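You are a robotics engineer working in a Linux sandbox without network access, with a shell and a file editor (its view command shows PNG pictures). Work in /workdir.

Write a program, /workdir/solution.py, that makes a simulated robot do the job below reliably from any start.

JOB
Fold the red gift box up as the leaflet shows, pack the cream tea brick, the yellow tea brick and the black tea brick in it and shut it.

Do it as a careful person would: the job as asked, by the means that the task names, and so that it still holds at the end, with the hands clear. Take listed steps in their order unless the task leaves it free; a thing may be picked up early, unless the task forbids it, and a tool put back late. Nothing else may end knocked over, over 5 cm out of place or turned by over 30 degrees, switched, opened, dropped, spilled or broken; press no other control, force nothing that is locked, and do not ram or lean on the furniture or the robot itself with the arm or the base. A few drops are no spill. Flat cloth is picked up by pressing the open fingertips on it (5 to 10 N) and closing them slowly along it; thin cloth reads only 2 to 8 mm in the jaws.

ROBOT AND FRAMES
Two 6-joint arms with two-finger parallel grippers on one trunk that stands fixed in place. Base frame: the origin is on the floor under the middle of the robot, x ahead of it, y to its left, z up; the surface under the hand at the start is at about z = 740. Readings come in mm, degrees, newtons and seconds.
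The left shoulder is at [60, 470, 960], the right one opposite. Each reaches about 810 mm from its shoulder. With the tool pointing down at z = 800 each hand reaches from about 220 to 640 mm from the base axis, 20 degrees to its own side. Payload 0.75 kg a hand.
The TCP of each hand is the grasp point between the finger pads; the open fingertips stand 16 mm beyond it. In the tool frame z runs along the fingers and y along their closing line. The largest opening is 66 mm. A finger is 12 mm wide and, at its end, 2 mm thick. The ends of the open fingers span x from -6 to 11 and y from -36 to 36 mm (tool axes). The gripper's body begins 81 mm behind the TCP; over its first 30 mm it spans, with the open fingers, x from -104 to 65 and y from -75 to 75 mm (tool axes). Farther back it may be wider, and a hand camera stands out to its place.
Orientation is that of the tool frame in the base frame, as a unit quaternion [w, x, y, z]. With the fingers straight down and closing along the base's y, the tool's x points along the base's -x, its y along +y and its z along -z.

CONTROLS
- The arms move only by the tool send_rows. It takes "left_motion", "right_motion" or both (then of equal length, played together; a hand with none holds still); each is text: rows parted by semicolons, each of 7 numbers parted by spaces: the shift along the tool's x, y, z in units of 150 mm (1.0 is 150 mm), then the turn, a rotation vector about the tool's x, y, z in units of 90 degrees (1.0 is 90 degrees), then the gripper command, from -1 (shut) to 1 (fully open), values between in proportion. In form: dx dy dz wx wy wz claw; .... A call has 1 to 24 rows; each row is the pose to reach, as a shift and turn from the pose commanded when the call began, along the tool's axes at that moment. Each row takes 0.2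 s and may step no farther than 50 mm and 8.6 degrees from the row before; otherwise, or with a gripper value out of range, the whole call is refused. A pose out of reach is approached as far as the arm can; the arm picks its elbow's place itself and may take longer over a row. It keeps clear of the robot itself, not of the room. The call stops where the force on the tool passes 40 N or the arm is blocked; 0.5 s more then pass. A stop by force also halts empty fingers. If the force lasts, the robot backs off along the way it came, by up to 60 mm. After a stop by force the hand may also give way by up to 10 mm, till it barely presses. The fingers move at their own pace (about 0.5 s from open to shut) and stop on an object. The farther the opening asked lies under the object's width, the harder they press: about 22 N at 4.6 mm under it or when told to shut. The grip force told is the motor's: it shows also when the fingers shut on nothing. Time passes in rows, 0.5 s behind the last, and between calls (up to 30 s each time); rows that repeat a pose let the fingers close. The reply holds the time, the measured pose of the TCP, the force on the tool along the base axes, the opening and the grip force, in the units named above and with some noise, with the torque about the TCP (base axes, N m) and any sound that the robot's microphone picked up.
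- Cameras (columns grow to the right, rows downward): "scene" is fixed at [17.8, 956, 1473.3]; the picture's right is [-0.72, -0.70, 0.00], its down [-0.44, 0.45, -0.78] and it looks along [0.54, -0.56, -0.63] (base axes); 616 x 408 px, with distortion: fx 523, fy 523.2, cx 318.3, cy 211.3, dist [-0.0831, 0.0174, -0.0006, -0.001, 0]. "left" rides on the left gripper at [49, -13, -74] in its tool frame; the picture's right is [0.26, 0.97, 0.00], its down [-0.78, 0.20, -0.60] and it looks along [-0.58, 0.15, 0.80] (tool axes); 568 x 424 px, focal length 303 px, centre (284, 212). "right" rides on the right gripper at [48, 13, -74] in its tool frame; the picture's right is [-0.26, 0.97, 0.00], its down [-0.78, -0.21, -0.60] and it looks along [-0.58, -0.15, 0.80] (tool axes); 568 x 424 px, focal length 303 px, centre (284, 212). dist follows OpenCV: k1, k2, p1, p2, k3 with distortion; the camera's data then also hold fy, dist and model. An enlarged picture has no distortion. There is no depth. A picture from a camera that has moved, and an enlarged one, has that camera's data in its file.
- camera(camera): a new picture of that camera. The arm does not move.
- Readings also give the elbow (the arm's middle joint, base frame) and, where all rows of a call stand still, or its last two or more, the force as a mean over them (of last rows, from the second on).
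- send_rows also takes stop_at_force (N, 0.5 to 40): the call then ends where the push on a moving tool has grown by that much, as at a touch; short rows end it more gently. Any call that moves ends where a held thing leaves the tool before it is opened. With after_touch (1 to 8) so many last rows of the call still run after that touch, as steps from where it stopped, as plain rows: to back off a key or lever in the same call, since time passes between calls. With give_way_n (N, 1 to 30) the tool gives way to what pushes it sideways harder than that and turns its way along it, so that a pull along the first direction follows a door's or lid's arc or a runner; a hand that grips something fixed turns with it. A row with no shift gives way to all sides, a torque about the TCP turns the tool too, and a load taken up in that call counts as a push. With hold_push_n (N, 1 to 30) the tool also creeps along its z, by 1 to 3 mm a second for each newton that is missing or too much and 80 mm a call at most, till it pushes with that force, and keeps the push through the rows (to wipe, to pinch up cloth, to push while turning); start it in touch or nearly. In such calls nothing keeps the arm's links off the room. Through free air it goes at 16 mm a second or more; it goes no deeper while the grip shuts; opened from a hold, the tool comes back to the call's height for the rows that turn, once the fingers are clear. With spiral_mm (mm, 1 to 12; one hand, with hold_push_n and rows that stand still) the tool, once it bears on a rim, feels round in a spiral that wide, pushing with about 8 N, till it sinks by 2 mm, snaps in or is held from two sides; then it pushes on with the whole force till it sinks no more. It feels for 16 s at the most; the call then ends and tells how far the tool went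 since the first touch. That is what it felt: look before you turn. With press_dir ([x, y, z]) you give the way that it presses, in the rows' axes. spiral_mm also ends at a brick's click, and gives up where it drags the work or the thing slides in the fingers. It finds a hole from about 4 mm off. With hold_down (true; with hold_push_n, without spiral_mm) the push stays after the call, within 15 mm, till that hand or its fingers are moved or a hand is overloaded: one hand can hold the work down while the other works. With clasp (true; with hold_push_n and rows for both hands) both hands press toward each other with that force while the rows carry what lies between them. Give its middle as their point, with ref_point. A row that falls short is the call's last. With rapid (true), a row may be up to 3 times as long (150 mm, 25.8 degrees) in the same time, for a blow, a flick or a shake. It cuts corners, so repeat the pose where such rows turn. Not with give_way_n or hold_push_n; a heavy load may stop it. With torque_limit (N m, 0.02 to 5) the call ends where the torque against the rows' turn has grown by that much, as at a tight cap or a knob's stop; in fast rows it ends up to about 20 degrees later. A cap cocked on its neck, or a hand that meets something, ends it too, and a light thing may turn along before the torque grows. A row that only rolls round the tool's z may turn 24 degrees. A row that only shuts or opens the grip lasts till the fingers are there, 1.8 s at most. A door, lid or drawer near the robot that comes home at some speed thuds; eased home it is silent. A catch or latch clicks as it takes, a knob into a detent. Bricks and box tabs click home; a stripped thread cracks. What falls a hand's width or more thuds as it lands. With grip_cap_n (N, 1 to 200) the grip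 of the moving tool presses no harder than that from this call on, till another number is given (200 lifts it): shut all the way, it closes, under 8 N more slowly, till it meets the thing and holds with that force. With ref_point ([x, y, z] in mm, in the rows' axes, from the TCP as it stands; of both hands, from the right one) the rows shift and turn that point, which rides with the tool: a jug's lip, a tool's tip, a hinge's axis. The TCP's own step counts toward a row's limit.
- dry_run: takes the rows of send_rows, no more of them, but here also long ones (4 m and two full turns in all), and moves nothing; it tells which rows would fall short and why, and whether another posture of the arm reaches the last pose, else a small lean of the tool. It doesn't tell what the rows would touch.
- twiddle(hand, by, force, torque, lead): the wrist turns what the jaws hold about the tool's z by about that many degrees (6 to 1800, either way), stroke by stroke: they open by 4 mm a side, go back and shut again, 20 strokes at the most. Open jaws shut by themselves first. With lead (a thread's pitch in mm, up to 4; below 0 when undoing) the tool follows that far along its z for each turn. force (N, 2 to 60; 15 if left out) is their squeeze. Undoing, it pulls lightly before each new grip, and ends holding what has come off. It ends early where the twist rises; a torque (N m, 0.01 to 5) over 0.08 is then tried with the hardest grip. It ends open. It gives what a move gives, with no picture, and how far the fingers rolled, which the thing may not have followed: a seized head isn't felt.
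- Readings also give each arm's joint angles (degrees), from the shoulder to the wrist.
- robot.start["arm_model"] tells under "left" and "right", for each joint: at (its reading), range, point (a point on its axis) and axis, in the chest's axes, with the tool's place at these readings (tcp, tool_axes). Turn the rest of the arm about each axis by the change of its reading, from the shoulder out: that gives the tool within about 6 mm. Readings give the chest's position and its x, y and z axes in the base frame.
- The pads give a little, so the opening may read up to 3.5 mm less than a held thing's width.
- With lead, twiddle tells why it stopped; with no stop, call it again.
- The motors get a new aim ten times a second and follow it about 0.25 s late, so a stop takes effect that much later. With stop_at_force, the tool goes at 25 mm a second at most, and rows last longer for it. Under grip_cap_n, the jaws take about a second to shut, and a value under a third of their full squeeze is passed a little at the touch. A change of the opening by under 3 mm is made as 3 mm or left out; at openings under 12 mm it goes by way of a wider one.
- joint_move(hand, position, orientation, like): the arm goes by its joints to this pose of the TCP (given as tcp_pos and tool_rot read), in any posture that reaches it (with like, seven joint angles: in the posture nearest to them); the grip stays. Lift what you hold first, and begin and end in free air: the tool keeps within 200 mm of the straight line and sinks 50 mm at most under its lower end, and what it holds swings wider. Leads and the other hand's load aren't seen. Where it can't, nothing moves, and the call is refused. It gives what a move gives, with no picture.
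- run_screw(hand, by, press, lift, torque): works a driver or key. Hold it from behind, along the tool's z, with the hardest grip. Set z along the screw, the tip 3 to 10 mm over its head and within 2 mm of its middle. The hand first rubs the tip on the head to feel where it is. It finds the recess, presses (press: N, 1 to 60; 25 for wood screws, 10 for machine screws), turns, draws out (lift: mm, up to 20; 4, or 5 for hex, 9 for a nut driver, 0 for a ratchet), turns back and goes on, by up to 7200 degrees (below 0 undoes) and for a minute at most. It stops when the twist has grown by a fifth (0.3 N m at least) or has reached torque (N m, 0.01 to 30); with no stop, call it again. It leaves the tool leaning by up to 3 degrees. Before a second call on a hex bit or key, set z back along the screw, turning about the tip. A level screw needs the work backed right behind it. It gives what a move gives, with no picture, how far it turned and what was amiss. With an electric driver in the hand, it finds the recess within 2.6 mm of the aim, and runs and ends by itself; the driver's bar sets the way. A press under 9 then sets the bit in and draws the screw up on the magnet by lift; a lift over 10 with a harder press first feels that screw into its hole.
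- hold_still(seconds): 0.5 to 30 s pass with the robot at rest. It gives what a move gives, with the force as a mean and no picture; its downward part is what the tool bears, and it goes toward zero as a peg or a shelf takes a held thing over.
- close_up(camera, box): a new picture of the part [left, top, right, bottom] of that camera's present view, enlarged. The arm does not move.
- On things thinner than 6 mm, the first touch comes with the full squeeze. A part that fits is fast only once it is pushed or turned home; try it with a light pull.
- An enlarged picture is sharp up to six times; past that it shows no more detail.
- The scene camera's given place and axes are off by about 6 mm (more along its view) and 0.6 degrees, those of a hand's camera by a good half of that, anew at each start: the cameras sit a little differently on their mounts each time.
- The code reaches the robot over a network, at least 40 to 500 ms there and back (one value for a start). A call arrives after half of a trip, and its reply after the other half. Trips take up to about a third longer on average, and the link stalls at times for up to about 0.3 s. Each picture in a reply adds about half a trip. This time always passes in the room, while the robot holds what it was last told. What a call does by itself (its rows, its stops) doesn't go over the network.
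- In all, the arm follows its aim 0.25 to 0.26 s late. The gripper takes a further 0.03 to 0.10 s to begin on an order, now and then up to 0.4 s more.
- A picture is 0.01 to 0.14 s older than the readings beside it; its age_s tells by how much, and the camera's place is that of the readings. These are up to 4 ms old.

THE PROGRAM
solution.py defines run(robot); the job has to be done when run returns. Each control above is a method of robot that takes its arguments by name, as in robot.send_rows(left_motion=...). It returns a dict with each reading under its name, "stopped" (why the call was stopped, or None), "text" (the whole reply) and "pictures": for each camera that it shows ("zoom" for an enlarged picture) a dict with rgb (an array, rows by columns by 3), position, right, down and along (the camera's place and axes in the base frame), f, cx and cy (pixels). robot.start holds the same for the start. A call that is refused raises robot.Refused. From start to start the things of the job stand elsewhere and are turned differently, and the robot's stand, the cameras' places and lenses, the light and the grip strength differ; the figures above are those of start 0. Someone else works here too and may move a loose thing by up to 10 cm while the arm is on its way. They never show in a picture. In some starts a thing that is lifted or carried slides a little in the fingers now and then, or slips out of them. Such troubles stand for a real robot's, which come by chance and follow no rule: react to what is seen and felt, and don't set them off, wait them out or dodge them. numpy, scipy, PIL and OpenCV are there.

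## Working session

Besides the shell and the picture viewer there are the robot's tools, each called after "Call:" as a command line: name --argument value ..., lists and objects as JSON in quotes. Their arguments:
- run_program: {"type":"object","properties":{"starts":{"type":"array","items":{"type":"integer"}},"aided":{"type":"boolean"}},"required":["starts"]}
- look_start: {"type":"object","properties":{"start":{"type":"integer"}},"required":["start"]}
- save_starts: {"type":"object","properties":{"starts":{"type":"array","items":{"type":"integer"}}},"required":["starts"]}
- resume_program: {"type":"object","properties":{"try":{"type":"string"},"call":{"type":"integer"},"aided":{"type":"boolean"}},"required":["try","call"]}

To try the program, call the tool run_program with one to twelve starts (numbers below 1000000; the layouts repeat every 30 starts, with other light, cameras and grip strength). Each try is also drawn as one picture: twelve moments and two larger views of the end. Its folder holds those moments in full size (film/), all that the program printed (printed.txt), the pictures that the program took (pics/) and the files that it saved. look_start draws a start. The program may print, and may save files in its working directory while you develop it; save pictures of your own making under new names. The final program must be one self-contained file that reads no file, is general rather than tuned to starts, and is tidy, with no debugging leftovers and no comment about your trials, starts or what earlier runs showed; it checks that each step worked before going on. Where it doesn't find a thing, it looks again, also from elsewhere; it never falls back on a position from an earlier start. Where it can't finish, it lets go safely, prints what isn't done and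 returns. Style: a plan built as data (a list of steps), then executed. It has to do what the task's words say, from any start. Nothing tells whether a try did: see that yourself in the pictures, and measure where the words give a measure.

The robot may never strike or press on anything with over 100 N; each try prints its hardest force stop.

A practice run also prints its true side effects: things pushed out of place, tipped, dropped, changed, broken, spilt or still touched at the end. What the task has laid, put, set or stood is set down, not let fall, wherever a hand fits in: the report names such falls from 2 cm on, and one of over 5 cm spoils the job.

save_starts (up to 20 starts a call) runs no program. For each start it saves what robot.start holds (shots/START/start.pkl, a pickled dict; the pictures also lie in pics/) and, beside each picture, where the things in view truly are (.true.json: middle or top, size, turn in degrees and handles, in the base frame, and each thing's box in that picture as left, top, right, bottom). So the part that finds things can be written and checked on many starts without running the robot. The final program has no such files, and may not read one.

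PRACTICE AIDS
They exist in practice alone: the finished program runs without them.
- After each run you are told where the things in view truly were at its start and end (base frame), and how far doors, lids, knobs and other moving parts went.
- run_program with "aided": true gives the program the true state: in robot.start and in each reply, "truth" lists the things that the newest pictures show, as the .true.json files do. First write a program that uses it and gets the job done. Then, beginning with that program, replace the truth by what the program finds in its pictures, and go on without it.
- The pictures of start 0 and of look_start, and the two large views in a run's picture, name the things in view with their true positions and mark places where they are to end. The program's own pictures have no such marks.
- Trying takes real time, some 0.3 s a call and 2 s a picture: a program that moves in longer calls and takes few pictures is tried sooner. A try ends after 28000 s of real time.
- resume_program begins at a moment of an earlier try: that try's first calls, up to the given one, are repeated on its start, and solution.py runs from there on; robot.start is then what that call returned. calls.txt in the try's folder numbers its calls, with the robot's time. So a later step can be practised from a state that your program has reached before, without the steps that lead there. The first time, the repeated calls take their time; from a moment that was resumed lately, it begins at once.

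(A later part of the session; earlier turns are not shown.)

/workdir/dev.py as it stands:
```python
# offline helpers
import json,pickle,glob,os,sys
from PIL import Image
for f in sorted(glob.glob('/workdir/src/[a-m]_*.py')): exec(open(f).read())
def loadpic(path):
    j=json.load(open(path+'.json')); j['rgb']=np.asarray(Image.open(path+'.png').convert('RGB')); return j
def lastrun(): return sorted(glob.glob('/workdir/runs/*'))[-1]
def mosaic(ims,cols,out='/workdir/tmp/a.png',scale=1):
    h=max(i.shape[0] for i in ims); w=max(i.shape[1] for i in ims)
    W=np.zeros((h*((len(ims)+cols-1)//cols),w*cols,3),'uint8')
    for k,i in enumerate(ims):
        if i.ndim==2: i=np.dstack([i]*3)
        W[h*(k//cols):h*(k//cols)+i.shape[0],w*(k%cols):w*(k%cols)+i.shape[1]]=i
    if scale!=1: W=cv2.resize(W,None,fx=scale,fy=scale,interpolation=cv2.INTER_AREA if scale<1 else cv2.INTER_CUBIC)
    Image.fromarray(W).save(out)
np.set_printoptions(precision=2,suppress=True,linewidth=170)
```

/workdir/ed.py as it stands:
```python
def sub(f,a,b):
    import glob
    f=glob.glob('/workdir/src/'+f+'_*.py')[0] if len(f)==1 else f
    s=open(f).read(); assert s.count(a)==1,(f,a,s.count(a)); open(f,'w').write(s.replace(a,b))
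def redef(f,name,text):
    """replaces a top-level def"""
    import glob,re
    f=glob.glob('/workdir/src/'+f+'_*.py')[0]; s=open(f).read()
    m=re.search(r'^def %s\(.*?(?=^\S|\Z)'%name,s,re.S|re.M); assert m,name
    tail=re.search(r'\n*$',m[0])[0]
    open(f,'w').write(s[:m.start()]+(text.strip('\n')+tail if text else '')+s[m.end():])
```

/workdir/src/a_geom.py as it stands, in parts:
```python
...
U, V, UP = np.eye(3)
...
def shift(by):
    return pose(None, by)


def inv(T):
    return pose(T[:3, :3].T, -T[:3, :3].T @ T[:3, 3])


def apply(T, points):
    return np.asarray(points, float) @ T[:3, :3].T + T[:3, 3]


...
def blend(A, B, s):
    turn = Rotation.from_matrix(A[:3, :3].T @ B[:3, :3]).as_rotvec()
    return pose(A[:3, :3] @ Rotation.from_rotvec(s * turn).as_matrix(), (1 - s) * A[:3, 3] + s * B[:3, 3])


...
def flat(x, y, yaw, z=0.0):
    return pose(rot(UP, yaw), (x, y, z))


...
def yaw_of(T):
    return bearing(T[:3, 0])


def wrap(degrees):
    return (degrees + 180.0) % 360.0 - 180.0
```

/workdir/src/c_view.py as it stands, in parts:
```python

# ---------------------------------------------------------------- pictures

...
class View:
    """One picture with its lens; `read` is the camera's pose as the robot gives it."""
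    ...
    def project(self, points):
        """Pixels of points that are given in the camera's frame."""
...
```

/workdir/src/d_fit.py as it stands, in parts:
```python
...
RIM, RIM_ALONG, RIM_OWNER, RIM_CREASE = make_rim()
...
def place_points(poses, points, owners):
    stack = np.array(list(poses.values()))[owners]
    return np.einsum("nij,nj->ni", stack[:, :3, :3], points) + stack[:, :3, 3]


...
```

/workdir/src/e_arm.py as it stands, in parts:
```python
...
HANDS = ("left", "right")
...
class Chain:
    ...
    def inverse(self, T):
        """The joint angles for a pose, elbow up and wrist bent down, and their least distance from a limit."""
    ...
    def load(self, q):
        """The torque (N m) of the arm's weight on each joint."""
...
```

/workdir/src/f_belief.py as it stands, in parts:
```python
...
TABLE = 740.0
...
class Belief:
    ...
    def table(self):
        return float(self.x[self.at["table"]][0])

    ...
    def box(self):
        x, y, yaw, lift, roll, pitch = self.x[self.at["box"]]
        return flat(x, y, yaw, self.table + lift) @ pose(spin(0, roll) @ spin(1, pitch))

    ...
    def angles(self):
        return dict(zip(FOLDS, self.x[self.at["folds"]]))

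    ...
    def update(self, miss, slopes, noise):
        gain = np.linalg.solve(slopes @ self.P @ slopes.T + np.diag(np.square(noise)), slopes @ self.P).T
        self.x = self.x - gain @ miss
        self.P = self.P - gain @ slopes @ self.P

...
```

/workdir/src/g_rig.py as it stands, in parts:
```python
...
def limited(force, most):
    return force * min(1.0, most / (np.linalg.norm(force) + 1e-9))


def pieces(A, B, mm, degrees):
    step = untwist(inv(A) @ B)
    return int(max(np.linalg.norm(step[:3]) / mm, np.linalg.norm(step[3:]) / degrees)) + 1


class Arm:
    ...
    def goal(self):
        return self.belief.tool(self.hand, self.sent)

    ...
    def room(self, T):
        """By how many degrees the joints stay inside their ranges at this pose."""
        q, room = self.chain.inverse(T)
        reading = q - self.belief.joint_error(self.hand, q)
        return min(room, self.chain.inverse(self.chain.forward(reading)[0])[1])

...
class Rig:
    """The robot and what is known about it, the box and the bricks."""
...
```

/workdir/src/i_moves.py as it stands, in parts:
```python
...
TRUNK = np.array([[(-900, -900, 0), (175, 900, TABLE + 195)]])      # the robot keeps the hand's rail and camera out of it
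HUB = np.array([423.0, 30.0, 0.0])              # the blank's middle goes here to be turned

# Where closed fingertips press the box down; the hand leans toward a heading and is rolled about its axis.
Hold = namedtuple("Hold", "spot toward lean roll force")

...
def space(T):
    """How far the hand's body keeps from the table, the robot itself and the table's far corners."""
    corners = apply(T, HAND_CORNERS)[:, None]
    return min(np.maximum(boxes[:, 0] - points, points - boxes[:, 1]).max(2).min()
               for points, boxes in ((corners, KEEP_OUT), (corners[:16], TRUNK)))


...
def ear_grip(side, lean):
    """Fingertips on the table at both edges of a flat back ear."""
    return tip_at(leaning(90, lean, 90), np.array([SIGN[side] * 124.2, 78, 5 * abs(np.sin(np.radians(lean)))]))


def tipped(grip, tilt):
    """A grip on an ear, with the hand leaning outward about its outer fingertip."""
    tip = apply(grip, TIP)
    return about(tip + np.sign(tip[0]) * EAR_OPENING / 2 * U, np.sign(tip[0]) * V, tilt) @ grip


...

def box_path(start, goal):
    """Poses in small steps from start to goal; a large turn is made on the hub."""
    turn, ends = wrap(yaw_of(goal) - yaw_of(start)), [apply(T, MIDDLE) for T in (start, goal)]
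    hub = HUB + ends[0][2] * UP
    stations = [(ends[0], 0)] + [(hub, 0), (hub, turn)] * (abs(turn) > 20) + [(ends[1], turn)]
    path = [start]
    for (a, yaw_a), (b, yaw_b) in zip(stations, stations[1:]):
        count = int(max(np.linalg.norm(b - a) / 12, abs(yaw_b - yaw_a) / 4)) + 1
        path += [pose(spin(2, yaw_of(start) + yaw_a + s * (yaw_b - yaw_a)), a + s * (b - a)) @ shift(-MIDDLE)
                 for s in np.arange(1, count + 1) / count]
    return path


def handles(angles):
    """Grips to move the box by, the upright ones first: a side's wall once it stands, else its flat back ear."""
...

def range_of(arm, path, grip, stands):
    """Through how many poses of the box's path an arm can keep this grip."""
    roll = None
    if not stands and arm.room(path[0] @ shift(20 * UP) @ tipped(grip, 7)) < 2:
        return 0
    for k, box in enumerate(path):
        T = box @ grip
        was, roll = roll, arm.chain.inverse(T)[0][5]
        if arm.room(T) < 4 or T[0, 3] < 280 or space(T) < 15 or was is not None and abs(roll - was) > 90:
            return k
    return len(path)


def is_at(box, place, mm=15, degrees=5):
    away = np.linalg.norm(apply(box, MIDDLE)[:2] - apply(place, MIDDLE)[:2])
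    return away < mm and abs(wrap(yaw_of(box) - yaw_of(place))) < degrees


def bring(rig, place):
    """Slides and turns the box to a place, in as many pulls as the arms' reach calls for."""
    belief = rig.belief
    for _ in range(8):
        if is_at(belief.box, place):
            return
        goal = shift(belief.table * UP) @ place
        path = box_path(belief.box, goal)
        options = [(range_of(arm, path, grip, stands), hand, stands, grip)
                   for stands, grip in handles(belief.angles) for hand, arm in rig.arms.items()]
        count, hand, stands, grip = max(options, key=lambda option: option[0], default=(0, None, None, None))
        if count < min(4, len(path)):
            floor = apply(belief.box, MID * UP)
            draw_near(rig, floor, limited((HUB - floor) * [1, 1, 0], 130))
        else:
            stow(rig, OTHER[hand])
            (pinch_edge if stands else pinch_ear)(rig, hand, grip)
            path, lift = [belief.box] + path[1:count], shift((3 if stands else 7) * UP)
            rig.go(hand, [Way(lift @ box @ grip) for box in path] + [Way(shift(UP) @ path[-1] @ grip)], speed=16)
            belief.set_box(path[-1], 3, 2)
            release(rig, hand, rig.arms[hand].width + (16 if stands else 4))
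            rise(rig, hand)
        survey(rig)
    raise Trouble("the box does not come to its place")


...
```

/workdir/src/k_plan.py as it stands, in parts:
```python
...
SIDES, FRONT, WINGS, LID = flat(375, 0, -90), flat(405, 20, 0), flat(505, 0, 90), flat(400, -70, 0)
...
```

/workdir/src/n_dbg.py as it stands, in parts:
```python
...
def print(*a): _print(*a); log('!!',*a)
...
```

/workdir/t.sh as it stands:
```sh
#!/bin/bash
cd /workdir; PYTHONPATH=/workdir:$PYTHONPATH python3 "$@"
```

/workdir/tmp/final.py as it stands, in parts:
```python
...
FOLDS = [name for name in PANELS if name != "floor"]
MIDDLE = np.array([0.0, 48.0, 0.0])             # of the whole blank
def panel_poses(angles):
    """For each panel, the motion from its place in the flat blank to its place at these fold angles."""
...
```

View /workdir/tmp/a.png

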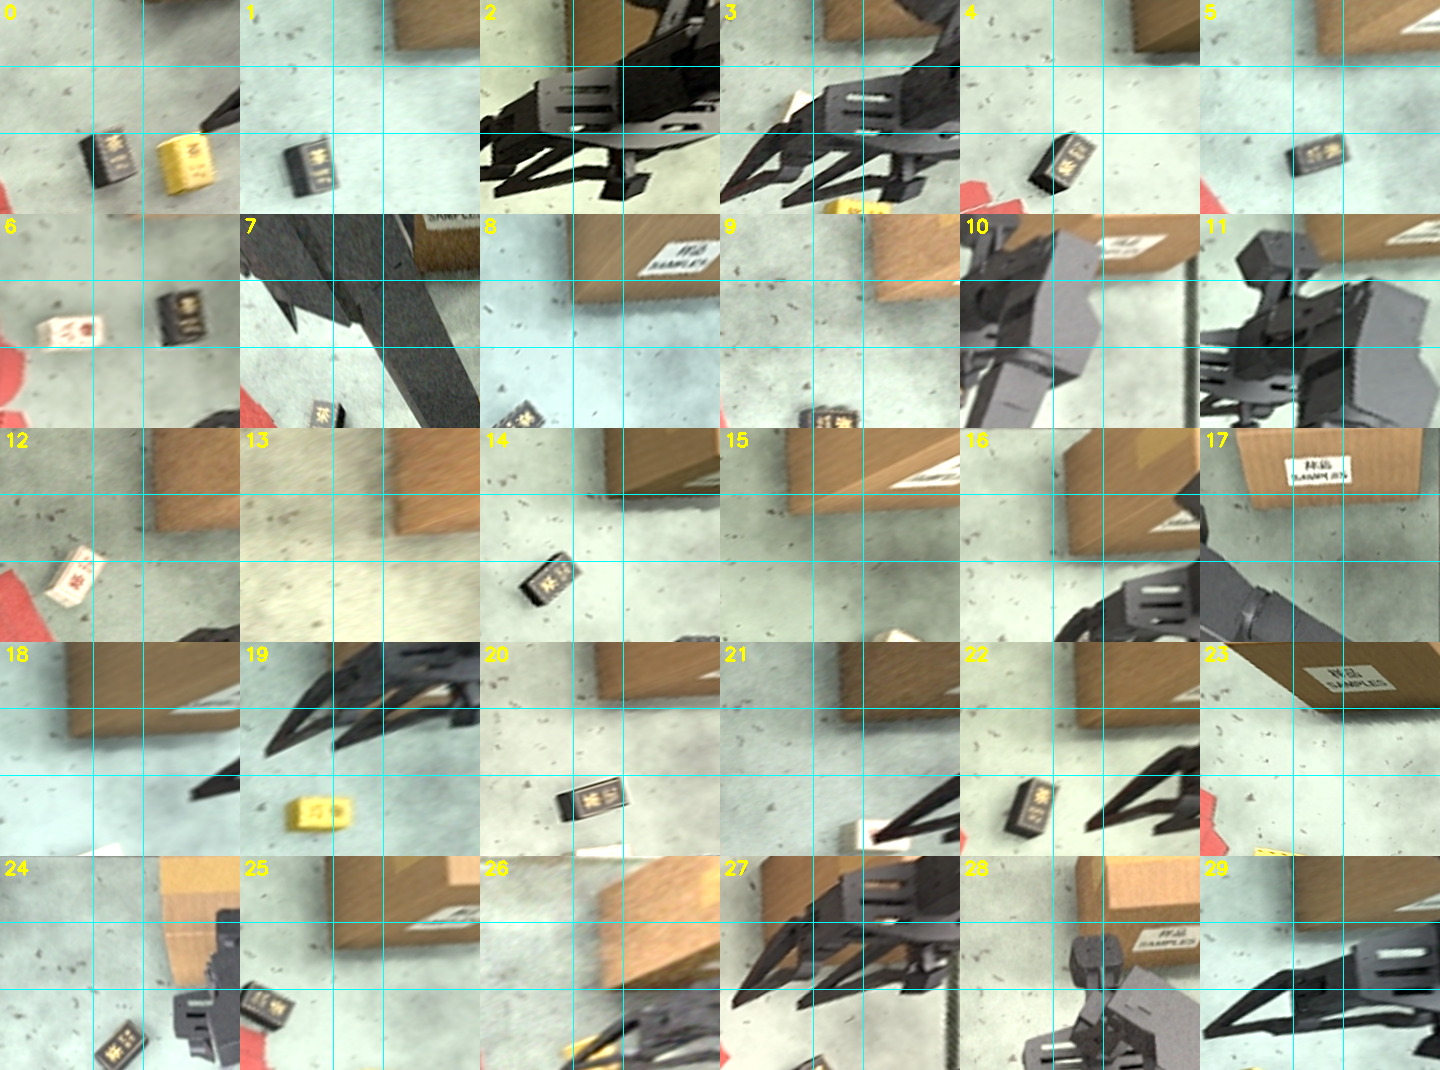

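```bash
cd /workdir; cat > tmp/ct.py <<'E'
from dev import *
ims=[]
for s in range(30):
    st=pickle.load(open('shots/%d/start.pkl'%s,'rb')); v=View('scene',st['pictures']['scene'])
    xs=np.arange(740,420,-1.5); ys=np.arange(500,140,-1.5)
    G=np.array([[(x,y,TABLE) for y in ys] for x in xs]); u=v.project(apply(inv(v.read),G.reshape(-1,3))).reshape(len(xs),len(ys),2).astype('float32')
    im=cv2.remap(np.ascontiguousarray(v.rgb),u[...,0],u[...,1],cv2.INTER_CUBIC); im=np.uint8(255*np.clip(im/np.percentile(im,99),0,1)**.8)
    for x in (500,600): cv2.line(im,(0,int((740-x)/1.5)),(240,int((740-x)/1.5)),(0,255,255),1)
    for y in (200,300): cv2.line(im,(int((500-y)/1.5),0),(int((500-y)/1.5),240),(0,255,255),1)
    cv2.putText(im,str(s),(200,18),0,.6,(0,0,255),2); ims.append(im)
mosaic(ims,6)
E
./t.sh tmp/ct.py; cat src/c_view.py; sed -n '60,90p' src/b_box.py
```

```text
# ---------------------------------------------------------------- pictures

RED = 0.3                                       # the least redness of the box's faces


class View:
    """One picture with its lens; `read` is the camera's pose as the robot gives it."""

    def __init__(self, name, picture):
        self.name = name
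        self.rgb = np.asarray(picture["rgb"])[..., :3]
        given = np.column_stack([picture["right"], picture["down"], picture["along"]])
        left, _, right = np.linalg.svd(given)
        self.read = pose(left @ right, picture["position"])
        self.f = np.array([picture["f"], picture.get("fy", picture["f"])], float)
        self.centre = np.array([picture["cx"], picture["cy"]], float) - 0.5
        self.dist = picture.get("dist")
        self.height, self.width = self.rgb.shape[:2]
        self.hidden = np.zeros((self.height, self.width), bool)
        self.smooth = cv2.GaussianBlur(self.rgb.astype(np.float32), (0, 0), 0.8)
        self.redness = (self.smooth[..., 0] - self.smooth[..., 1:].max(2)) / (self.smooth[..., 0] + 8)

    def project(self, points):
        """Pixels of points that are given in the camera's frame."""
        xy = points[..., :2] / np.maximum(points[..., 2:], 1.0)
        if self.dist is not None:
            k1, k2, p1, p2, k3 = self.dist
            x, y = xy[..., 0], xy[..., 1]
            r2 = np.minimum(x * x + y * y, 1.5)
            gain = 1 + r2 * (k1 + r2 * (k2 + r2 * k3))
            xy = np.stack([x * gain + 2 * p1 * x * y + p2 * (r2 + 2 * x * x),
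                           y * gain + p1 * (r2 + 2 * y * y) + 2 * p2 * x * y], -1)
        return xy * self.f + self.centre

    def shows(self, pixels, margin=2):
        x, y = pixels[..., 0], pixels[..., 1]
        inside = (x >= margin) & (x < self.width - 1 - margin) & (y >= margin) & (y < self.height - 1 - margin)
        return inside & ~self.hidden[np.clip(y, 0, self.height - 1).astype(int), np.clip(x, 0, self.width - 1).astype(int)]

    @staticmethod
    def sample(image, pixels):
        return cv2.remap(image, np.float32(pixels), None, cv2.INTER_LINEAR, borderMode=cv2.BORDER_REPLICATE)

    def chart(self, camera, plane, radius, cell):
        """The pixels of a square grid round the origin of a plane, and which of them are in sight."""
        steps = np.arange(-radius, radius + cell / 2, cell)
        grid = np.stack(np.meshgrid(steps, steps, [0.0]), -1)[:, :, 0]
        seen = apply(inv(camera) @ plane, grid)
        pixels = self.project(seen)
        return pixels, self.shows(pixels) & (seen[..., 2] > 30)

    def hide(self, camera, hulls, margin=5):
        """Marks what these convex bodies cover."""
        mask = np.zeros(self.hidden.shape, np.uint8)
        for hull in hulls:
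            seen = apply(inv(camera), hull)
            near, far = seen[seen[:, 2] < 8], seen[seen[:, 2] >= 8]
            cuts = [a + (b - a) * (8 - a[2]) / (b[2] - a[2]) for a in near for b in far]
            if len(far):
                pixels = np.clip(self.project(np.vstack([far] + cuts)), -20000, 20000)
                cv2.fillConvexPoly(mask, cv2.convexHull(np.int32(pixels)), 1)
        self.hidden |= cv2.dilate(mask, np.ones((2 * margin + 1,) * 2, np.uint8)) > 0
    return panels


PANELS = make_panels()
FOLDS = [name for name in PANELS if name != "floor"]
MIDDLE = np.array([0.0, 48.0, 0.0])             # of the whole blank


def panel_poses(angles):
    """For each panel, the motion from its place in the flat blank to its place at these fold angles."""
    poses = {}
    for name, panel in PANELS.items():
        poses[name] = np.eye(4) if panel.parent is None else \
            poses[panel.parent] @ about(panel.pivot, panel.axis, angles.get(name, 0.0))
    return poses


def outlines(angles):
    """The corners of each panel at these fold angles."""
    poses = panel_poses(angles)
    return [apply(poses[name], np.c_[panel.outline, np.full(len(panel.outline), MID)]) for name, panel in PANELS.items()]


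def bent(angles, fold):
    """Whether a panel has left the table."""
    return abs(angles[fold]) > 2 or angles.get(PANELS[fold].parent, 0) > 15


def springs_back_to(angle):
    """Where a crease comes to rest after it was bent this far."""
    return max(0.575 * (angle - 14), 0.0)
```

View /workdir/tmp/a.png

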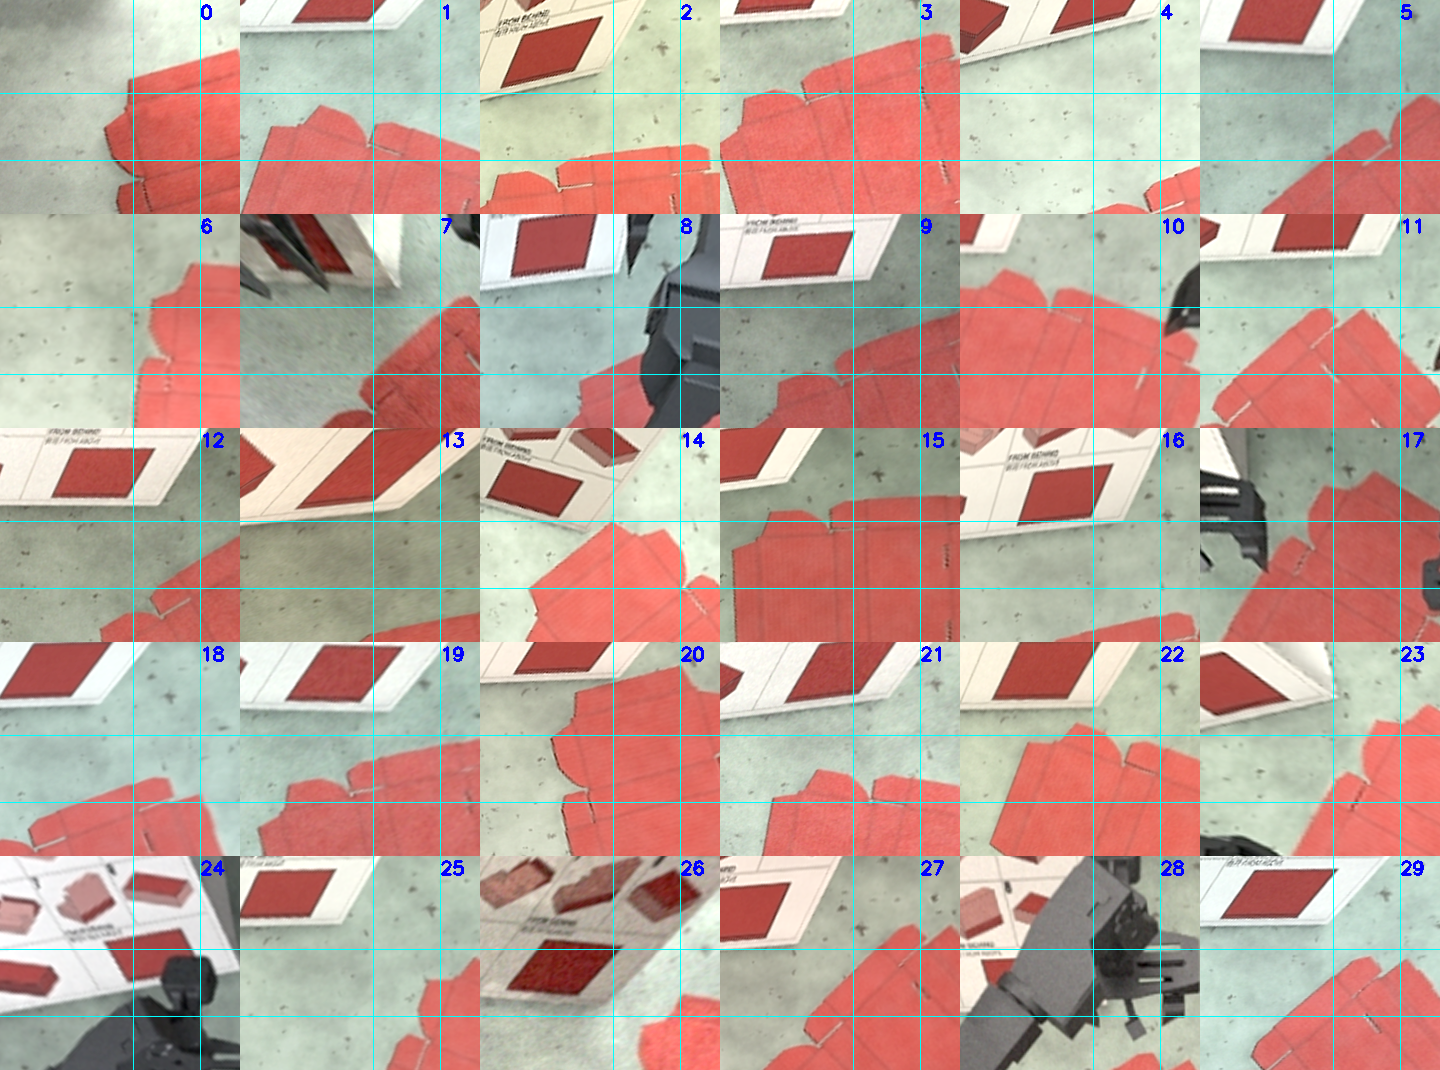

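```bash
cd /workdir; grep -h -A2 "release<bring" runs/0[6-9]*/trace.txt runs/10*/trace.txt | grep -c "release<bring"; grep -A2 "release<bring" runs/0[6-9]*/trace.txt runs/10*/trace.txt | grep -E "tilt=([3-9]|[1-9][0-9])" | cut -c1-200; ls -d runs/*start24; sed -n '/^def turn_ear/,/^def /p' src/j_folds.py
```

```text
287
runs/109_start27/trace.txt-166 254s send<withdraw<release l[-125 77 39] lag[1 1 2] w43.8 F[-1 -1 -6 0] | lbe=-2 x=389 z=763 yaw=-84 tilt=8
runs/109_start27/trace.txt-167 255s send<rise<bring l[-124 78 98] lag[0 0 2] w43.8 F[-1 -1 -7 0] | x=385 y=-2 z=798 yaw=-86 tilt=22
runs/089_start24
runs/090_start24
runs/096_start24
runs/099_start24
runs/100_start24
runs/101_start24
def turn_ear(rig, side, end, holder):
    """Takes an ear of a raised side by its faces and turns it inward with the wrist."""
    name, angles, top = f"{side} {end} ear", rig.belief.angles, 150
    v, was = 85 * PANELS[name].out[1], angles[name]
    ways = handy(rig, side, [Way(edge_grip({**angles, name: angle}, name, v)) for angle in np.linspace(was, top, 22)])
    hold(rig, OTHER[side], holder)
    pinch_edge(rig, side, ways[0].pose)
    rig.belief.expect({name: springs_back_to(top)}, 6)
    rig.work(side, ways + ways[:int(21 * (90 - was) / (top - was)) - 1:-1], speed=24)
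    release(rig, side, 22)
    part(rig, side)


def flatten_ear(rig, side, holder):
```

```bash
cd /workdir; cat > tmp/e4.py <<'E'
from ed import *
sub('i','''HUB = np.array([423.0, 30.0, 0.0])              # the blank's middle goes here to be turned
''','''# The blank's middle goes to a hub to be turned: to the near one while its whole length sweeps the table.
NEAR_HUB, HUB = np.array([375.0, 5.0, 0.0]), np.array([423.0, 30.0, 0.0])
''')
sub('i','def box_path(start, goal):','def box_path(start, goal, hub):')
sub('i','''    hub = HUB + ends[0][2] * UP
''','')
sub('i','''        path = box_path(belief.box, goal)
''','''        path = box_path(belief.box, goal, (HUB if belief.angles["front"] > 60 else NEAR_HUB) + belief.table * UP)
''')
E
./t.sh tmp/e4.py; cat > tmp/pulls.py <<'E'
from dev import *
import dev
CART={0:(820,-90),1:(728,-195),2:(618,-89),3:(740,-117),4:(722,-222),5:(720,-137),6:(820,-90),7:(713,-200),8:(665,-100),9:(668,-189),10:(715,-39),11:(730,-122),12:(645,-195),13:(642,-195),14:(698,-152),15:(672,-65),16:(618,-139),17:(680,-42),18:(657,-62),19:(668,-100),20:(710,-137),21:(687,-143),22:(672,-137),23:(692,-147),24:(618,-239),25:(660,-102),26:(618,-139),27:(618,-39),28:(618,-139),29:(668,-102)}
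LEAF={0:(800,300),1:(695,270),2:(630,320),3:(715,320),4:(690,240),5:(660,305),6:(800,300),7:(630,262),8:(640,297),9:(640,280),10:(680,430),11:(680,230),12:(625,262),13:(615,262),14:(585,335),15:(665,395),16:(555,265),17:(670,430),18:(640,345),19:(635,280),20:(685,300),21:(650,255),22:(640,300),23:(655,297),24:(565,140),25:(640,350),26:(510,290),27:(595,375),28:(510,281),29:(640,312)}
def truth(s):
    j=json.load(open('shots/%d/pics/000_scene.true.json'%s)); L=j if isinstance(j,list) else j['things']
    b=[t for t in L if t['name']=='red gift box'][0]; return flat(*b['centre'][:2],b['yaw'],TABLE),[flat(*t['centre'][:2],t['yaw'],TABLE) for t in L if t['name']=='tea brick']
class R: pass
def rig_of(s):
    r=R(); r.start=pickle.load(open('/workdir/shots/%d/start.pkl'%s,'rb')); return Rig(r)
def gap(P,c,sg):
    d=np.c_[c[0]-P[:,0],sg*(c[1]-P[:,1])]; return (np.linalg.norm(np.maximum(d,0),axis=1)+np.minimum(d.max(1),0)).min()
def sim(rig,box,place,angles,hub,cart,leaf):
    pts=place_points(panel_poses(angles),RIM,RIM_OWNER); out=[]; g=[999,999]
    for _ in range(8):
        if is_at(box,place): return out,np.round(g)
        path=box_path(box,shift(TABLE*UP)@place,hub+TABLE*UP)
        options=[(range_of(arm,path,grip,stands),hand,stands,grip) for stands,grip in handles(angles) for hand,arm in rig.arms.items()]
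        count,hand,stands,grip=max(options,key=lambda o:o[0])
        if count<min(4,len(path)):
            out.append('DRAG'); box=shift(limited((HUB-box[:3,3])*[1,1,0],130))@box; continue
        for b in path[1:count]:
            P=apply(b,pts); g=np.minimum(g,[gap(P,cart,-1),gap(P,leaf,1)])
        out.append('%s%s%d/%d'%(hand[0],'R' if grip[0,3]>0 else 'L',count,len(path))); box=path[count-1]
    return out+['FAIL'],g
if __name__=='__main__':
    rig=rig_of(0); A=dict(rig.belief.angles)
    for s in range(30):
        b,_=truth(s); print(s,b[:2,3].round(),round(yaw_of(b)),sim(rig,b,SIDES,A,NEAR_HUB,CART[s],LEAF[s]),'old',sim(rig,b,SIDES,A,HUB,CART[s],LEAF[s]))
    B={**A,'left side':88,'right side':88,**{f:88 for f in FOLDS if 'ear' in f}}
    for hub in (NEAR_HUB,HUB): print(sim(rig,shift(TABLE*UP)@SIDES,FRONT,B,hub,CART[27],LEAF[24]))
    B.update(front=89,top=90,inner=90); print(sim(rig,shift(TABLE*UP)@FRONT,WINGS,B,HUB,CART[27],LEAF[24]))
    B.update({'left wing':90,'right wing':90}); print(sim(rig,shift(TABLE*UP)@WINGS,LID,B,HUB,CART[27],LEAF[24]))
E
./t.sh tmp/pulls.py
```

```text
0 [381. 175.] -75 (['lL17/17'], array([190., 184.])) old (['lL17/17'], array([190., 184.]))
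1 [387. 236.] -19 (['lL16/48', 'lR5/33', 'DRAG', 'lL7/32', 'DRAG', 'lL7/32', 'DRAG', 'lL7/32', 'FAIL'], array([222.22, 119.2 ])) old (['lL44/44'], array([151., 109.]))
2 [371. 260.] 7 (['lR30/57', 'DRAG', 'lL5/36', 'DRAG', 'lL5/36', 'DRAG', 'lL5/36', 'DRAG', 'FAIL'], array([ 65.54, 119.43])) old (['lR13/53', 'DRAG', 'lL33/33'], array([  4., 115.]))
3 [504. 251.] 17 (['lL20/60', 'lR15/41', 'DRAG', 'lL5/35', 'DRAG', 'lL5/35', 'DRAG', 'lL5/35', 'FAIL'], array([176.92,  83.2 ])) old (['lL54/54'], array([116.,  82.]))
4 [361.  93.] 20 (['lR20/46', 'DRAG', 'lL5/35', 'DRAG', 'lL5/35', 'DRAG', 'lL5/35', 'DRAG', 'FAIL'], array([200.05, 123.45])) old (['lR18/44', 'lL28/28'], array([168., 118.]))
5 [376. 238.] -142 (['lL37/37'], array([107., 132.])) old (['lR22/33', 'lL13/13'], array([107., 129.]))
6 [385. 167.] -95 (['lL15/15'], array([190., 178.])) old (['lL15/15'], array([190., 178.]))
7 [448. 174.] 41 (['lR31/57', 'DRAG', 'lL5/35', 'DRAG', 'lL5/35', 'DRAG', 'lL5/35', 'DRAG', 'FAIL'], array([170.31,  58.34])) old (['lL53/53'], array([145.,  56.]))
8 [295. 180.] -66 (['lL30/30'], array([ 40., 110.])) old (['lL27/27'], array([ 40., 102.]))
9 [430. 183.] 19 (['lL5/53', 'lR22/49', 'DRAG', 'lL4/36', 'DRAG', 'lL4/36', 'DRAG', 'lL4/36', 'FAIL'], array([139.66,  89.94])) old (['lL49/49'], array([106.,  87.]))
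10 [475. 286.] -21 (['lL28/53', 'rR8/26', 'lL20/20'], array([84., 23.])) old (['lL48/48'], array([78., 22.]))
11 [417. 331.] 42 (['lR44/71', 'DRAG', 'lL5/36', 'DRAG', 'lL5/36', 'DRAG', 'lL5/36', 'DRAG', 'FAIL'], array([153.15,  85.69])) old (['lR40/67', 'lL29/29'], array([108.,  73.]))
12 [406. 112.] 31 (['lR24/50', 'DRAG', 'lL5/35', 'DRAG', 'lL5/35', 'DRAG', 'lL5/35', 'DRAG', 'FAIL'], array([111.26,  80.99])) old (['lR19/46', 'lL29/29'], array([91., 86.]))
13 [295. 214.] 11 (['lR28/55', 'DRAG', 'lL5/36', 'DRAG', 'lL5/36', 'DRAG', 'lL5/36', 'DRAG', 'FAIL'], array([122.17,  74.54])) old (['lR26/53', 'lL29/29'], array([93., 79.]))
14 [372. 212.] -50 (['lL38/38'], array([99., -3.])) old (['lL33/33'], array([99., -3.]))
15 [490. 231.] 3 (['lL19/55', 'lR10/37', 'DRAG', 'lL5/36', 'DRAG', 'lL5/36', 'DRAG', 'lL5/36', 'FAIL'], array([108.92,  54.83])) old (['lL50/50'], array([41., 53.]))
16 [312. 222.] -167 (['lL41/41'], array([44., 94.])) old (['lL15/39', 'rR25/25'], array([36., 55.]))
17 [406. 301.] -121 (['lR25/38', 'lL15/15'], array([ 49., 124.])) old (['lR22/33', 'lL13/13'], array([ 49., 124.]))
18 [377. 296.] 20 (['lR37/63', 'DRAG', 'lL5/35', 'DRAG', 'lL5/35', 'DRAG', 'lL5/35', 'DRAG', 'FAIL'], array([ 97.08, 121.4 ])) old (['lR33/59', 'lL28/28'], array([ 26., 120.]))
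19 [427. 210.] 11 (['lL7/54', 'DRAG', 'lR12/39', 'DRAG', 'lL5/36', 'DRAG', 'lL5/36', 'DRAG', 'FAIL'], array([101.07,  75.63])) old (['lL49/49'], array([43., 74.]))
20 [442. 213.] -76 (['lL21/21'], array([99.,  7.])) old (['lL21/21'], array([99.,  7.]))
21 [374. 186.] -10 (['lR8/47', 'lR11/40', 'DRAG', 'lL6/35', 'DRAG', 'lL6/35', 'DRAG', 'lL6/35', 'FAIL'], array([152.43,  93.22])) old (['lR7/43', 'lL29/37', 'lL6/6'], array([85., 89.]))
22 [422. 183.] -21 (['lL18/44', 'DRAG', 'lL8/32', 'rR25/25'], array([71., 26.])) old (['lL39/39'], array([71., 24.]))
23 [358. 207.] -119 (['lL30/30'], array([ 91., 101.])) old (['lL25/25'], array([91., 99.]))
24 [286.  60.] 11 (['lR17/44', 'DRAG', 'lL5/36', 'DRAG', 'lL5/36', 'DRAG', 'lL5/36', 'DRAG', 'FAIL'], array([127.18,  -0.17])) old (['lR17/44', 'lL29/29'], array([107., -29.]))
25 [328. 130.] -111 (['lL21/21'], array([ 38., 195.])) old (['lL19/19'], array([ 38., 190.]))
26 [286. 126.] -99 (['lL14/14'], array([44., 70.])) old (['lL14/14'], array([44., 70.]))
27 [448. 191.] 44 (['lR33/59', 'DRAG', 'lL5/35', 'DRAG', 'lL5/35', 'DRAG', 'lL5/35', 'DRAG', 'FAIL'], array([26.42, 97.13])) old (['lL55/55'], array([-13.,  95.]))
28 [270. 237.] 33 (['lR37/63', 'DRAG', 'lL5/35', 'DRAG', 'lL5/35', 'DRAG', 'lL5/35', 'DRAG', 'FAIL'], array([57.92, 13.52])) old (['lR35/61', 'lL28/28'], array([33., 44.]))
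29 [400. 256.] 40 (['lR37/63', 'DRAG', 'lL5/35', 'DRAG', 'lL5/35', 'DRAG', 'lL5/35', 'DRAG', 'FAIL'], array([90.33, 83.46])) old (['lR34/60', 'lL28/28'], array([44., 81.]))
(['rR32/35', 'lL4/4'], array([-3.,  7.]))
(['lL31/31'], array([-13., -29.]))
(['rL32/32'], array([49.,  8.]))
(['rL33/33'], array([55., 26.]))
```

```bash
cd /workdir; cat > tmp/e5.py <<'E'
from ed import *
sub('i','''# The blank's middle goes to a hub to be turned: to the near one while its whole length sweeps the table.
NEAR_HUB, HUB = np.array([375.0, 5.0, 0.0]), np.array([423.0, 30.0, 0.0])
''','''HUB = np.array([372.0, 5.0, 0.0])               # the blank's middle goes here to be turned, short of the table's far side
''')
sub('i','def box_path(start, goal, hub):','def box_path(start, goal):')
sub('i','''    stations = [(ends[0], 0)]''','''    hub = HUB + ends[0][2] * UP
    stations = [(ends[0], 0)]''')
redef('i','range_of','''
def haul(arm, path, grip, stands):
    """As much of the box's path as an arm can go with this grip; it bends outward where the hand would near the stand."""
    nearest, roll, done = 255 if stands else 283, None, []
    if (path[0] @ grip)[0, 3] < nearest - 5 or not stands and arm.room(path[0] @ shift(20 * UP) @ tipped(grip, 7)) < 2:
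        return done
    for box in path:
        box = shift(max(nearest - (box @ grip)[0, 3], 0) * U) @ box
        was, roll = roll, arm.chain.inverse(box @ grip)[0][5]
        if arm.room(box @ grip) < 4 or space(box @ grip) < 15 or was is not None and abs(roll - was) > 90:
            break
        done.append(box)
    return done
''')
sub('i','''        goal = shift(belief.table * UP) @ place
        path = box_path(belief.box, goal, (HUB if belief.angles["front"] > 60 else NEAR_HUB) + belief.table * UP)
        options = [(range_of(arm, path, grip, stands), hand, stands, grip)
                   for stands, grip in handles(belief.angles) for hand, arm in rig.arms.items()]
        count, hand, stands, grip = max(options, key=lambda option: option[0], default=(0, None, None, None))
        if count < min(4, len(path)):
''','''        whole = box_path(belief.box, shift(belief.table * UP) @ place)
        options = [(haul(arm, whole, grip, stands), hand, stands, grip)
                   for stands, grip in handles(belief.angles) for hand, arm in rig.arms.items()]
        path, hand, stands, grip = max(options, key=lambda option: len(option[0]), default=([], None, None, None))
        if len(path) < min(4, len(whole)):
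''')
sub('i','path[1:count], shift','path[1:], shift')
s=open('tmp/pulls.py').read()
a=s.index('        path=box_path('); b=s.index("    return out+['FAIL']")
s=s[:a]+'''        whole=box_path(box,shift(TABLE*UP)@place)
        options=[(haul(arm,whole,grip,stands),hand,stands,grip) for stands,grip in handles(angles) for hand,arm in rig.arms.items()]
        path,hand,stands,grip=max(options,key=lambda o:len(o[0]))
        if len(path)<min(4,len(whole)):
            out.append('DRAG'); box=shift(limited((HUB-box[:3,3])*[1,1,0],130))@box; continue
        for b in path[1:]:
            P=apply(b,pts); g=np.minimum(g,[gap(P,cart,-1),gap(P,leaf,1)])
        out.append('%s%s%d/%d'%(hand[0],'R' if grip[0,3]>0 else 'L',len(path),len(whole))); box=path[-1]
'''+s[b:]
s=s.replace(",'old',sim(rig,b,SIDES,A,HUB,CART[s],LEAF[s])",",sim(rig,b,SIDES,A,HUB,CART[27],LEAF[24])[1]").replace('(NEAR_HUB,HUB)','(HUB,)').replace('NEAR_HUB','HUB')
open('tmp/pulls.py','w').write(s)
E
./t.sh tmp/e5.py; ./t.sh tmp/pulls.py
```

```text
0 [381. 175.] -75 (['lL17/17'], array([190., 184.])) [-14. -68.]
1 [387. 236.] -19 (['lL48/48'], array([151., 119.])) [-13. -11.]
2 [371. 260.] 7 (['lR31/57', 'DRAG', 'lR6/32', 'DRAG', 'lR6/32', 'DRAG', 'lR6/32', 'DRAG', 'FAIL'], array([ 85.44, 119.54])) [85.44 33.34]
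3 [504. 251.] 17 (['lL60/60'], array([116.,  83.])) [-13. -90.]
4 [361.  93.] 20 (['lR20/46', 'DRAG', 'lR6/32', 'DRAG', 'lR6/32', 'DRAG', 'lR6/32', 'DRAG', 'FAIL'], array([202.87, 175.11])) [61.08 36.29]
5 [376. 238.] -142 (['lL37/37'], array([107., 132.])) [-13. -25.]
6 [385. 167.] -95 (['lL15/15'], array([190., 178.])) [-13. -75.]
7 [448. 174.] 41 (['lL36/57', 'lL23/23'], array([146.,  58.])) [-13. -49.]
8 [295. 180.] -66 (['lL30/30'], array([ 40., 110.])) [-13.  -6.]
9 [430. 183.] 19 (['lL53/53'], array([107.,  90.])) [-13. -19.]
10 [475. 286.] -21 (['lL53/53'], array([84., 23.])) [ -13. -101.]
11 [417. 331.] 42 (['lR45/71', 'DRAG', 'lR6/32', 'DRAG', 'lR6/32', 'DRAG', 'lR6/32', 'DRAG', 'FAIL'], array([156.06,  85.78])) [ 37.77 -29.22]
12 [406. 112.] 31 (['lR24/50', 'DRAG', 'lR6/32', 'DRAG', 'lR6/32', 'DRAG', 'lR6/32', 'DRAG', 'FAIL'], array([113.63, 125.46])) [44.52 11.2 ]
13 [295. 214.] 11 (['lR29/55', 'DRAG', 'lR6/32', 'DRAG', 'lR6/32', 'DRAG', 'lR6/32', 'DRAG', 'FAIL'], array([124.71, 123.6 ])) [77.16 33.62]
14 [372. 212.] -50 (['lL38/38'], array([99., -3.])) [-13. -52.]
15 [490. 231.] 3 (['lL55/55'], array([41., 55.])) [-13. -67.]
16 [312. 222.] -167 (['lL41/41'], array([44., 96.])) [-13.   6.]
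17 [406. 301.] -121 (['lR25/38', 'lL15/15'], array([ 49., 124.])) [-13. -92.]
18 [377. 296.] 20 (['lR37/63', 'DRAG', 'lR6/32', 'DRAG', 'lR6/32', 'DRAG', 'lR6/32', 'DRAG', 'FAIL'], array([100.08, 121.49])) [61.08 15.95]
19 [427. 210.] 11 (['lL54/54'], array([43., 76.])) [-13. -15.]
20 [442. 213.] -76 (['lL21/21'], array([99.,  7.])) [ -17. -122.]
21 [374. 186.] -10 (['lR8/47', 'lR11/40', 'DRAG', 'lR4/31', 'DRAG', 'lR4/31', 'DRAG', 'lR4/31', 'FAIL'], array([189.92, 111.01])) [103.91  26.01]
22 [422. 183.] -21 (['lL44/44'], array([71., 27.])) [-13. -48.]
23 [358. 207.] -119 (['lL30/30'], array([ 91., 101.])) [-13. -29.]
24 [286.  60.] 11 (['lR18/44', 'DRAG', 'lR6/32', 'DRAG', 'lR6/32', 'DRAG', 'lR6/32', 'DRAG', 'FAIL'], array([129.79,  33.62])) [77.16 33.62]
25 [328. 130.] -111 (['lL21/21'], array([ 38., 195.])) [-13.   4.]
26 [286. 126.] -99 (['lL14/14'], array([44., 70.])) [-13.  -4.]
27 [448. 191.] 44 (['lL38/59', 'lL23/23'], array([-13.,  97.])) [-13. -55.]
28 [270. 237.] 33 (['lR37/63', 'DRAG', 'lR6/32', 'DRAG', 'lR6/32', 'DRAG', 'lR6/32', 'DRAG', 'FAIL'], array([60.68, 51.42])) [43.62 38.7 ]
29 [400. 256.] 40 (['lR37/63', 'DRAG', 'lR6/32', 'DRAG', 'lR6/32', 'DRAG', 'lR6/32', 'DRAG', 'FAIL'], array([93.3 , 83.56])) [ 37.94 -13.65]
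(['rR33/35', 'lL3/3'], array([-2.,  7.]))
(['rL38/38'], array([49., 32.]))
(['rL36/36'], array([60., 37.]))
```

```bash
cd /workdir; cat > tmp/e6.py <<'E'
from ed import *
redef('i','box_path','''
def on_hub(yaw, level):
    """The blank on the hub, or so far beyond it that a hand still gets at the nearer back ear."""
    box = flat(*HUB[:2], yaw, level) @ shift(-MIDDLE)
    return shift(max(NEAREST + 8 - min((box @ ear_grip(side, 0))[0, 3] for side in HANDS), 0) * U) @ box


def box_path(start, goal):
    """Poses in small steps from start to goal; a large turn is made on the hub."""
    turn = wrap(yaw_of(goal) - yaw_of(start))
    turns = np.linspace(0, turn, int(abs(turn) / 4) + 2) if abs(turn) > 20 else []
    path = [start]
    for station in [on_hub(yaw_of(start) + part, goal[2, 3]) for part in turns] + [goal]:
        count = pieces(path[-1], station, 12, 4)
        path += [blend(path[-1], station, s) for s in np.arange(1, count + 1) / count]
    return path
''')
redef('i','haul','''
def range_of(arm, path, grip, stands):
    """Through how many poses of the box's path an arm can keep this grip."""
    roll = None
    if not stands and arm.room(path[0] @ shift(20 * UP) @ tipped(grip, 7)) < 2:
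        return 0
    for k, box in enumerate(path):
        T = box @ grip
        was, roll = roll, arm.chain.inverse(T)[0][5]
        if arm.room(T) < 4 or T[0, 3] < NEAREST - 20 * stands or space(T) < 15 or was is not None and abs(roll - was) > 90:
            return k
    return len(path)
''')
sub('i','''
# Where closed fingertips''','''NEAREST = 280.0                                 # a hand that reaches down to the table keeps this far from the robot

# Where closed fingertips''')
sub('i','''        whole = box_path(belief.box, shift(belief.table * UP) @ place)
        options = [(haul(arm, whole, grip, stands), hand, stands, grip)
                   for stands, grip in handles(belief.angles) for hand, arm in rig.arms.items()]
        path, hand, stands, grip = max(options, key=lambda option: len(option[0]), default=([], None, None, None))
        if len(path) < min(4, len(whole)):
''','''        path = box_path(belief.box, shift(belief.table * UP) @ place)
        options = [(range_of(arm, path, grip, stands), hand, stands, grip)
                   for stands, grip in handles(belief.angles) for hand, arm in rig.arms.items()]
        count, hand, stands, grip = max(options, key=lambda option: option[0], default=(0, None, None, None))
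        if count < min(4, len(path)):
''')
sub('i','''path, lift = [belief.box] + path[1:], shift''','''path, lift = [belief.box] + path[1:count], shift''')
s=open('tmp/pulls.py').read()
s=s.replace('haul(arm,whole,grip,stands)','whole[:range_of(arm,whole,grip,stands)]').replace(",sim(rig,b,SIDES,A,HUB,CART[27],LEAF[24])[1]","")
open('tmp/pulls.py','w').write(s)
E
./t.sh tmp/e6.py; ./t.sh tmp/pulls.py
```

```text
0 [381. 175.] -75 (['lL16/16'], array([190., 184.]))
1 [387. 236.] -19 (['lL48/48'], array([151., 118.]))
2 [371. 260.] 7 (['lR28/57', 'lL31/31'], array([  4., 117.]))
3 [504. 251.] 17 (['lL59/59'], array([116.,  82.]))
4 [361.  93.] 20 (['lR18/47', 'lL31/31'], array([162., 159.]))
5 [376. 238.] -142 (['lL37/37'], array([107., 132.]))
6 [385. 167.] -95 (['lL15/15'], array([190., 178.]))
7 [448. 174.] 41 (['lL57/57'], array([139.,  57.]))
8 [295. 180.] -66 (['lL30/30'], array([ 40., 110.]))
9 [430. 183.] 19 (['lL53/53'], array([101.,  88.]))
10 [475. 286.] -21 (['lL53/53'], array([84., 23.]))
11 [417. 331.] 42 (['lR42/71', 'lL31/31'], array([108.,  80.]))
12 [406. 112.] 31 (['lR21/50', 'lL31/31'], array([ 80., 123.]))
13 [295. 214.] 11 (['lR27/56', 'lL31/31'], array([ 90., 115.]))
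14 [372. 212.] -50 (['lL38/38'], array([99., -3.]))
15 [490. 231.] 3 (['lL54/54'], array([41., 53.]))
16 [312. 222.] -167 (['lL16/42', 'rR27/27'], array([44., 78.]))
17 [406. 301.] -121 (['lR25/38', 'lL15/15'], array([ 49., 124.]))
18 [377. 296.] 20 (['lR34/63', 'lL31/31'], array([ 26., 120.]))
19 [427. 210.] 11 (['lL54/54'], array([43., 74.]))
20 [442. 213.] -76 (['lL20/20'], array([99.,  7.]))
21 [374. 186.] -10 (['lR7/47', 'lR9/41', 'lL33/33'], array([ 85., 100.]))
22 [422. 183.] -21 (['lL43/43'], array([71., 26.]))
23 [358. 207.] -119 (['lL30/30'], array([ 91., 101.]))
24 [286.  60.] 11 (['lR18/47', 'lL31/31'], array([93.,  6.]))
25 [328. 130.] -111 (['lL21/21'], array([ 38., 195.]))
26 [286. 126.] -99 (['lL14/14'], array([44., 70.]))
27 [448. 191.] 44 (['lL59/59'], array([-13.,  96.]))
28 [270. 237.] 33 (['lR35/64', 'lL31/31'], array([26., 71.]))
29 [400. 256.] 40 (['lR35/64', 'lL31/31'], array([44., 82.]))
(['lL35/35'], array([-2.,  7.]))
(['rL38/38'], array([49., 19.]))
(['rL35/35'], array([60., 37.]))
```

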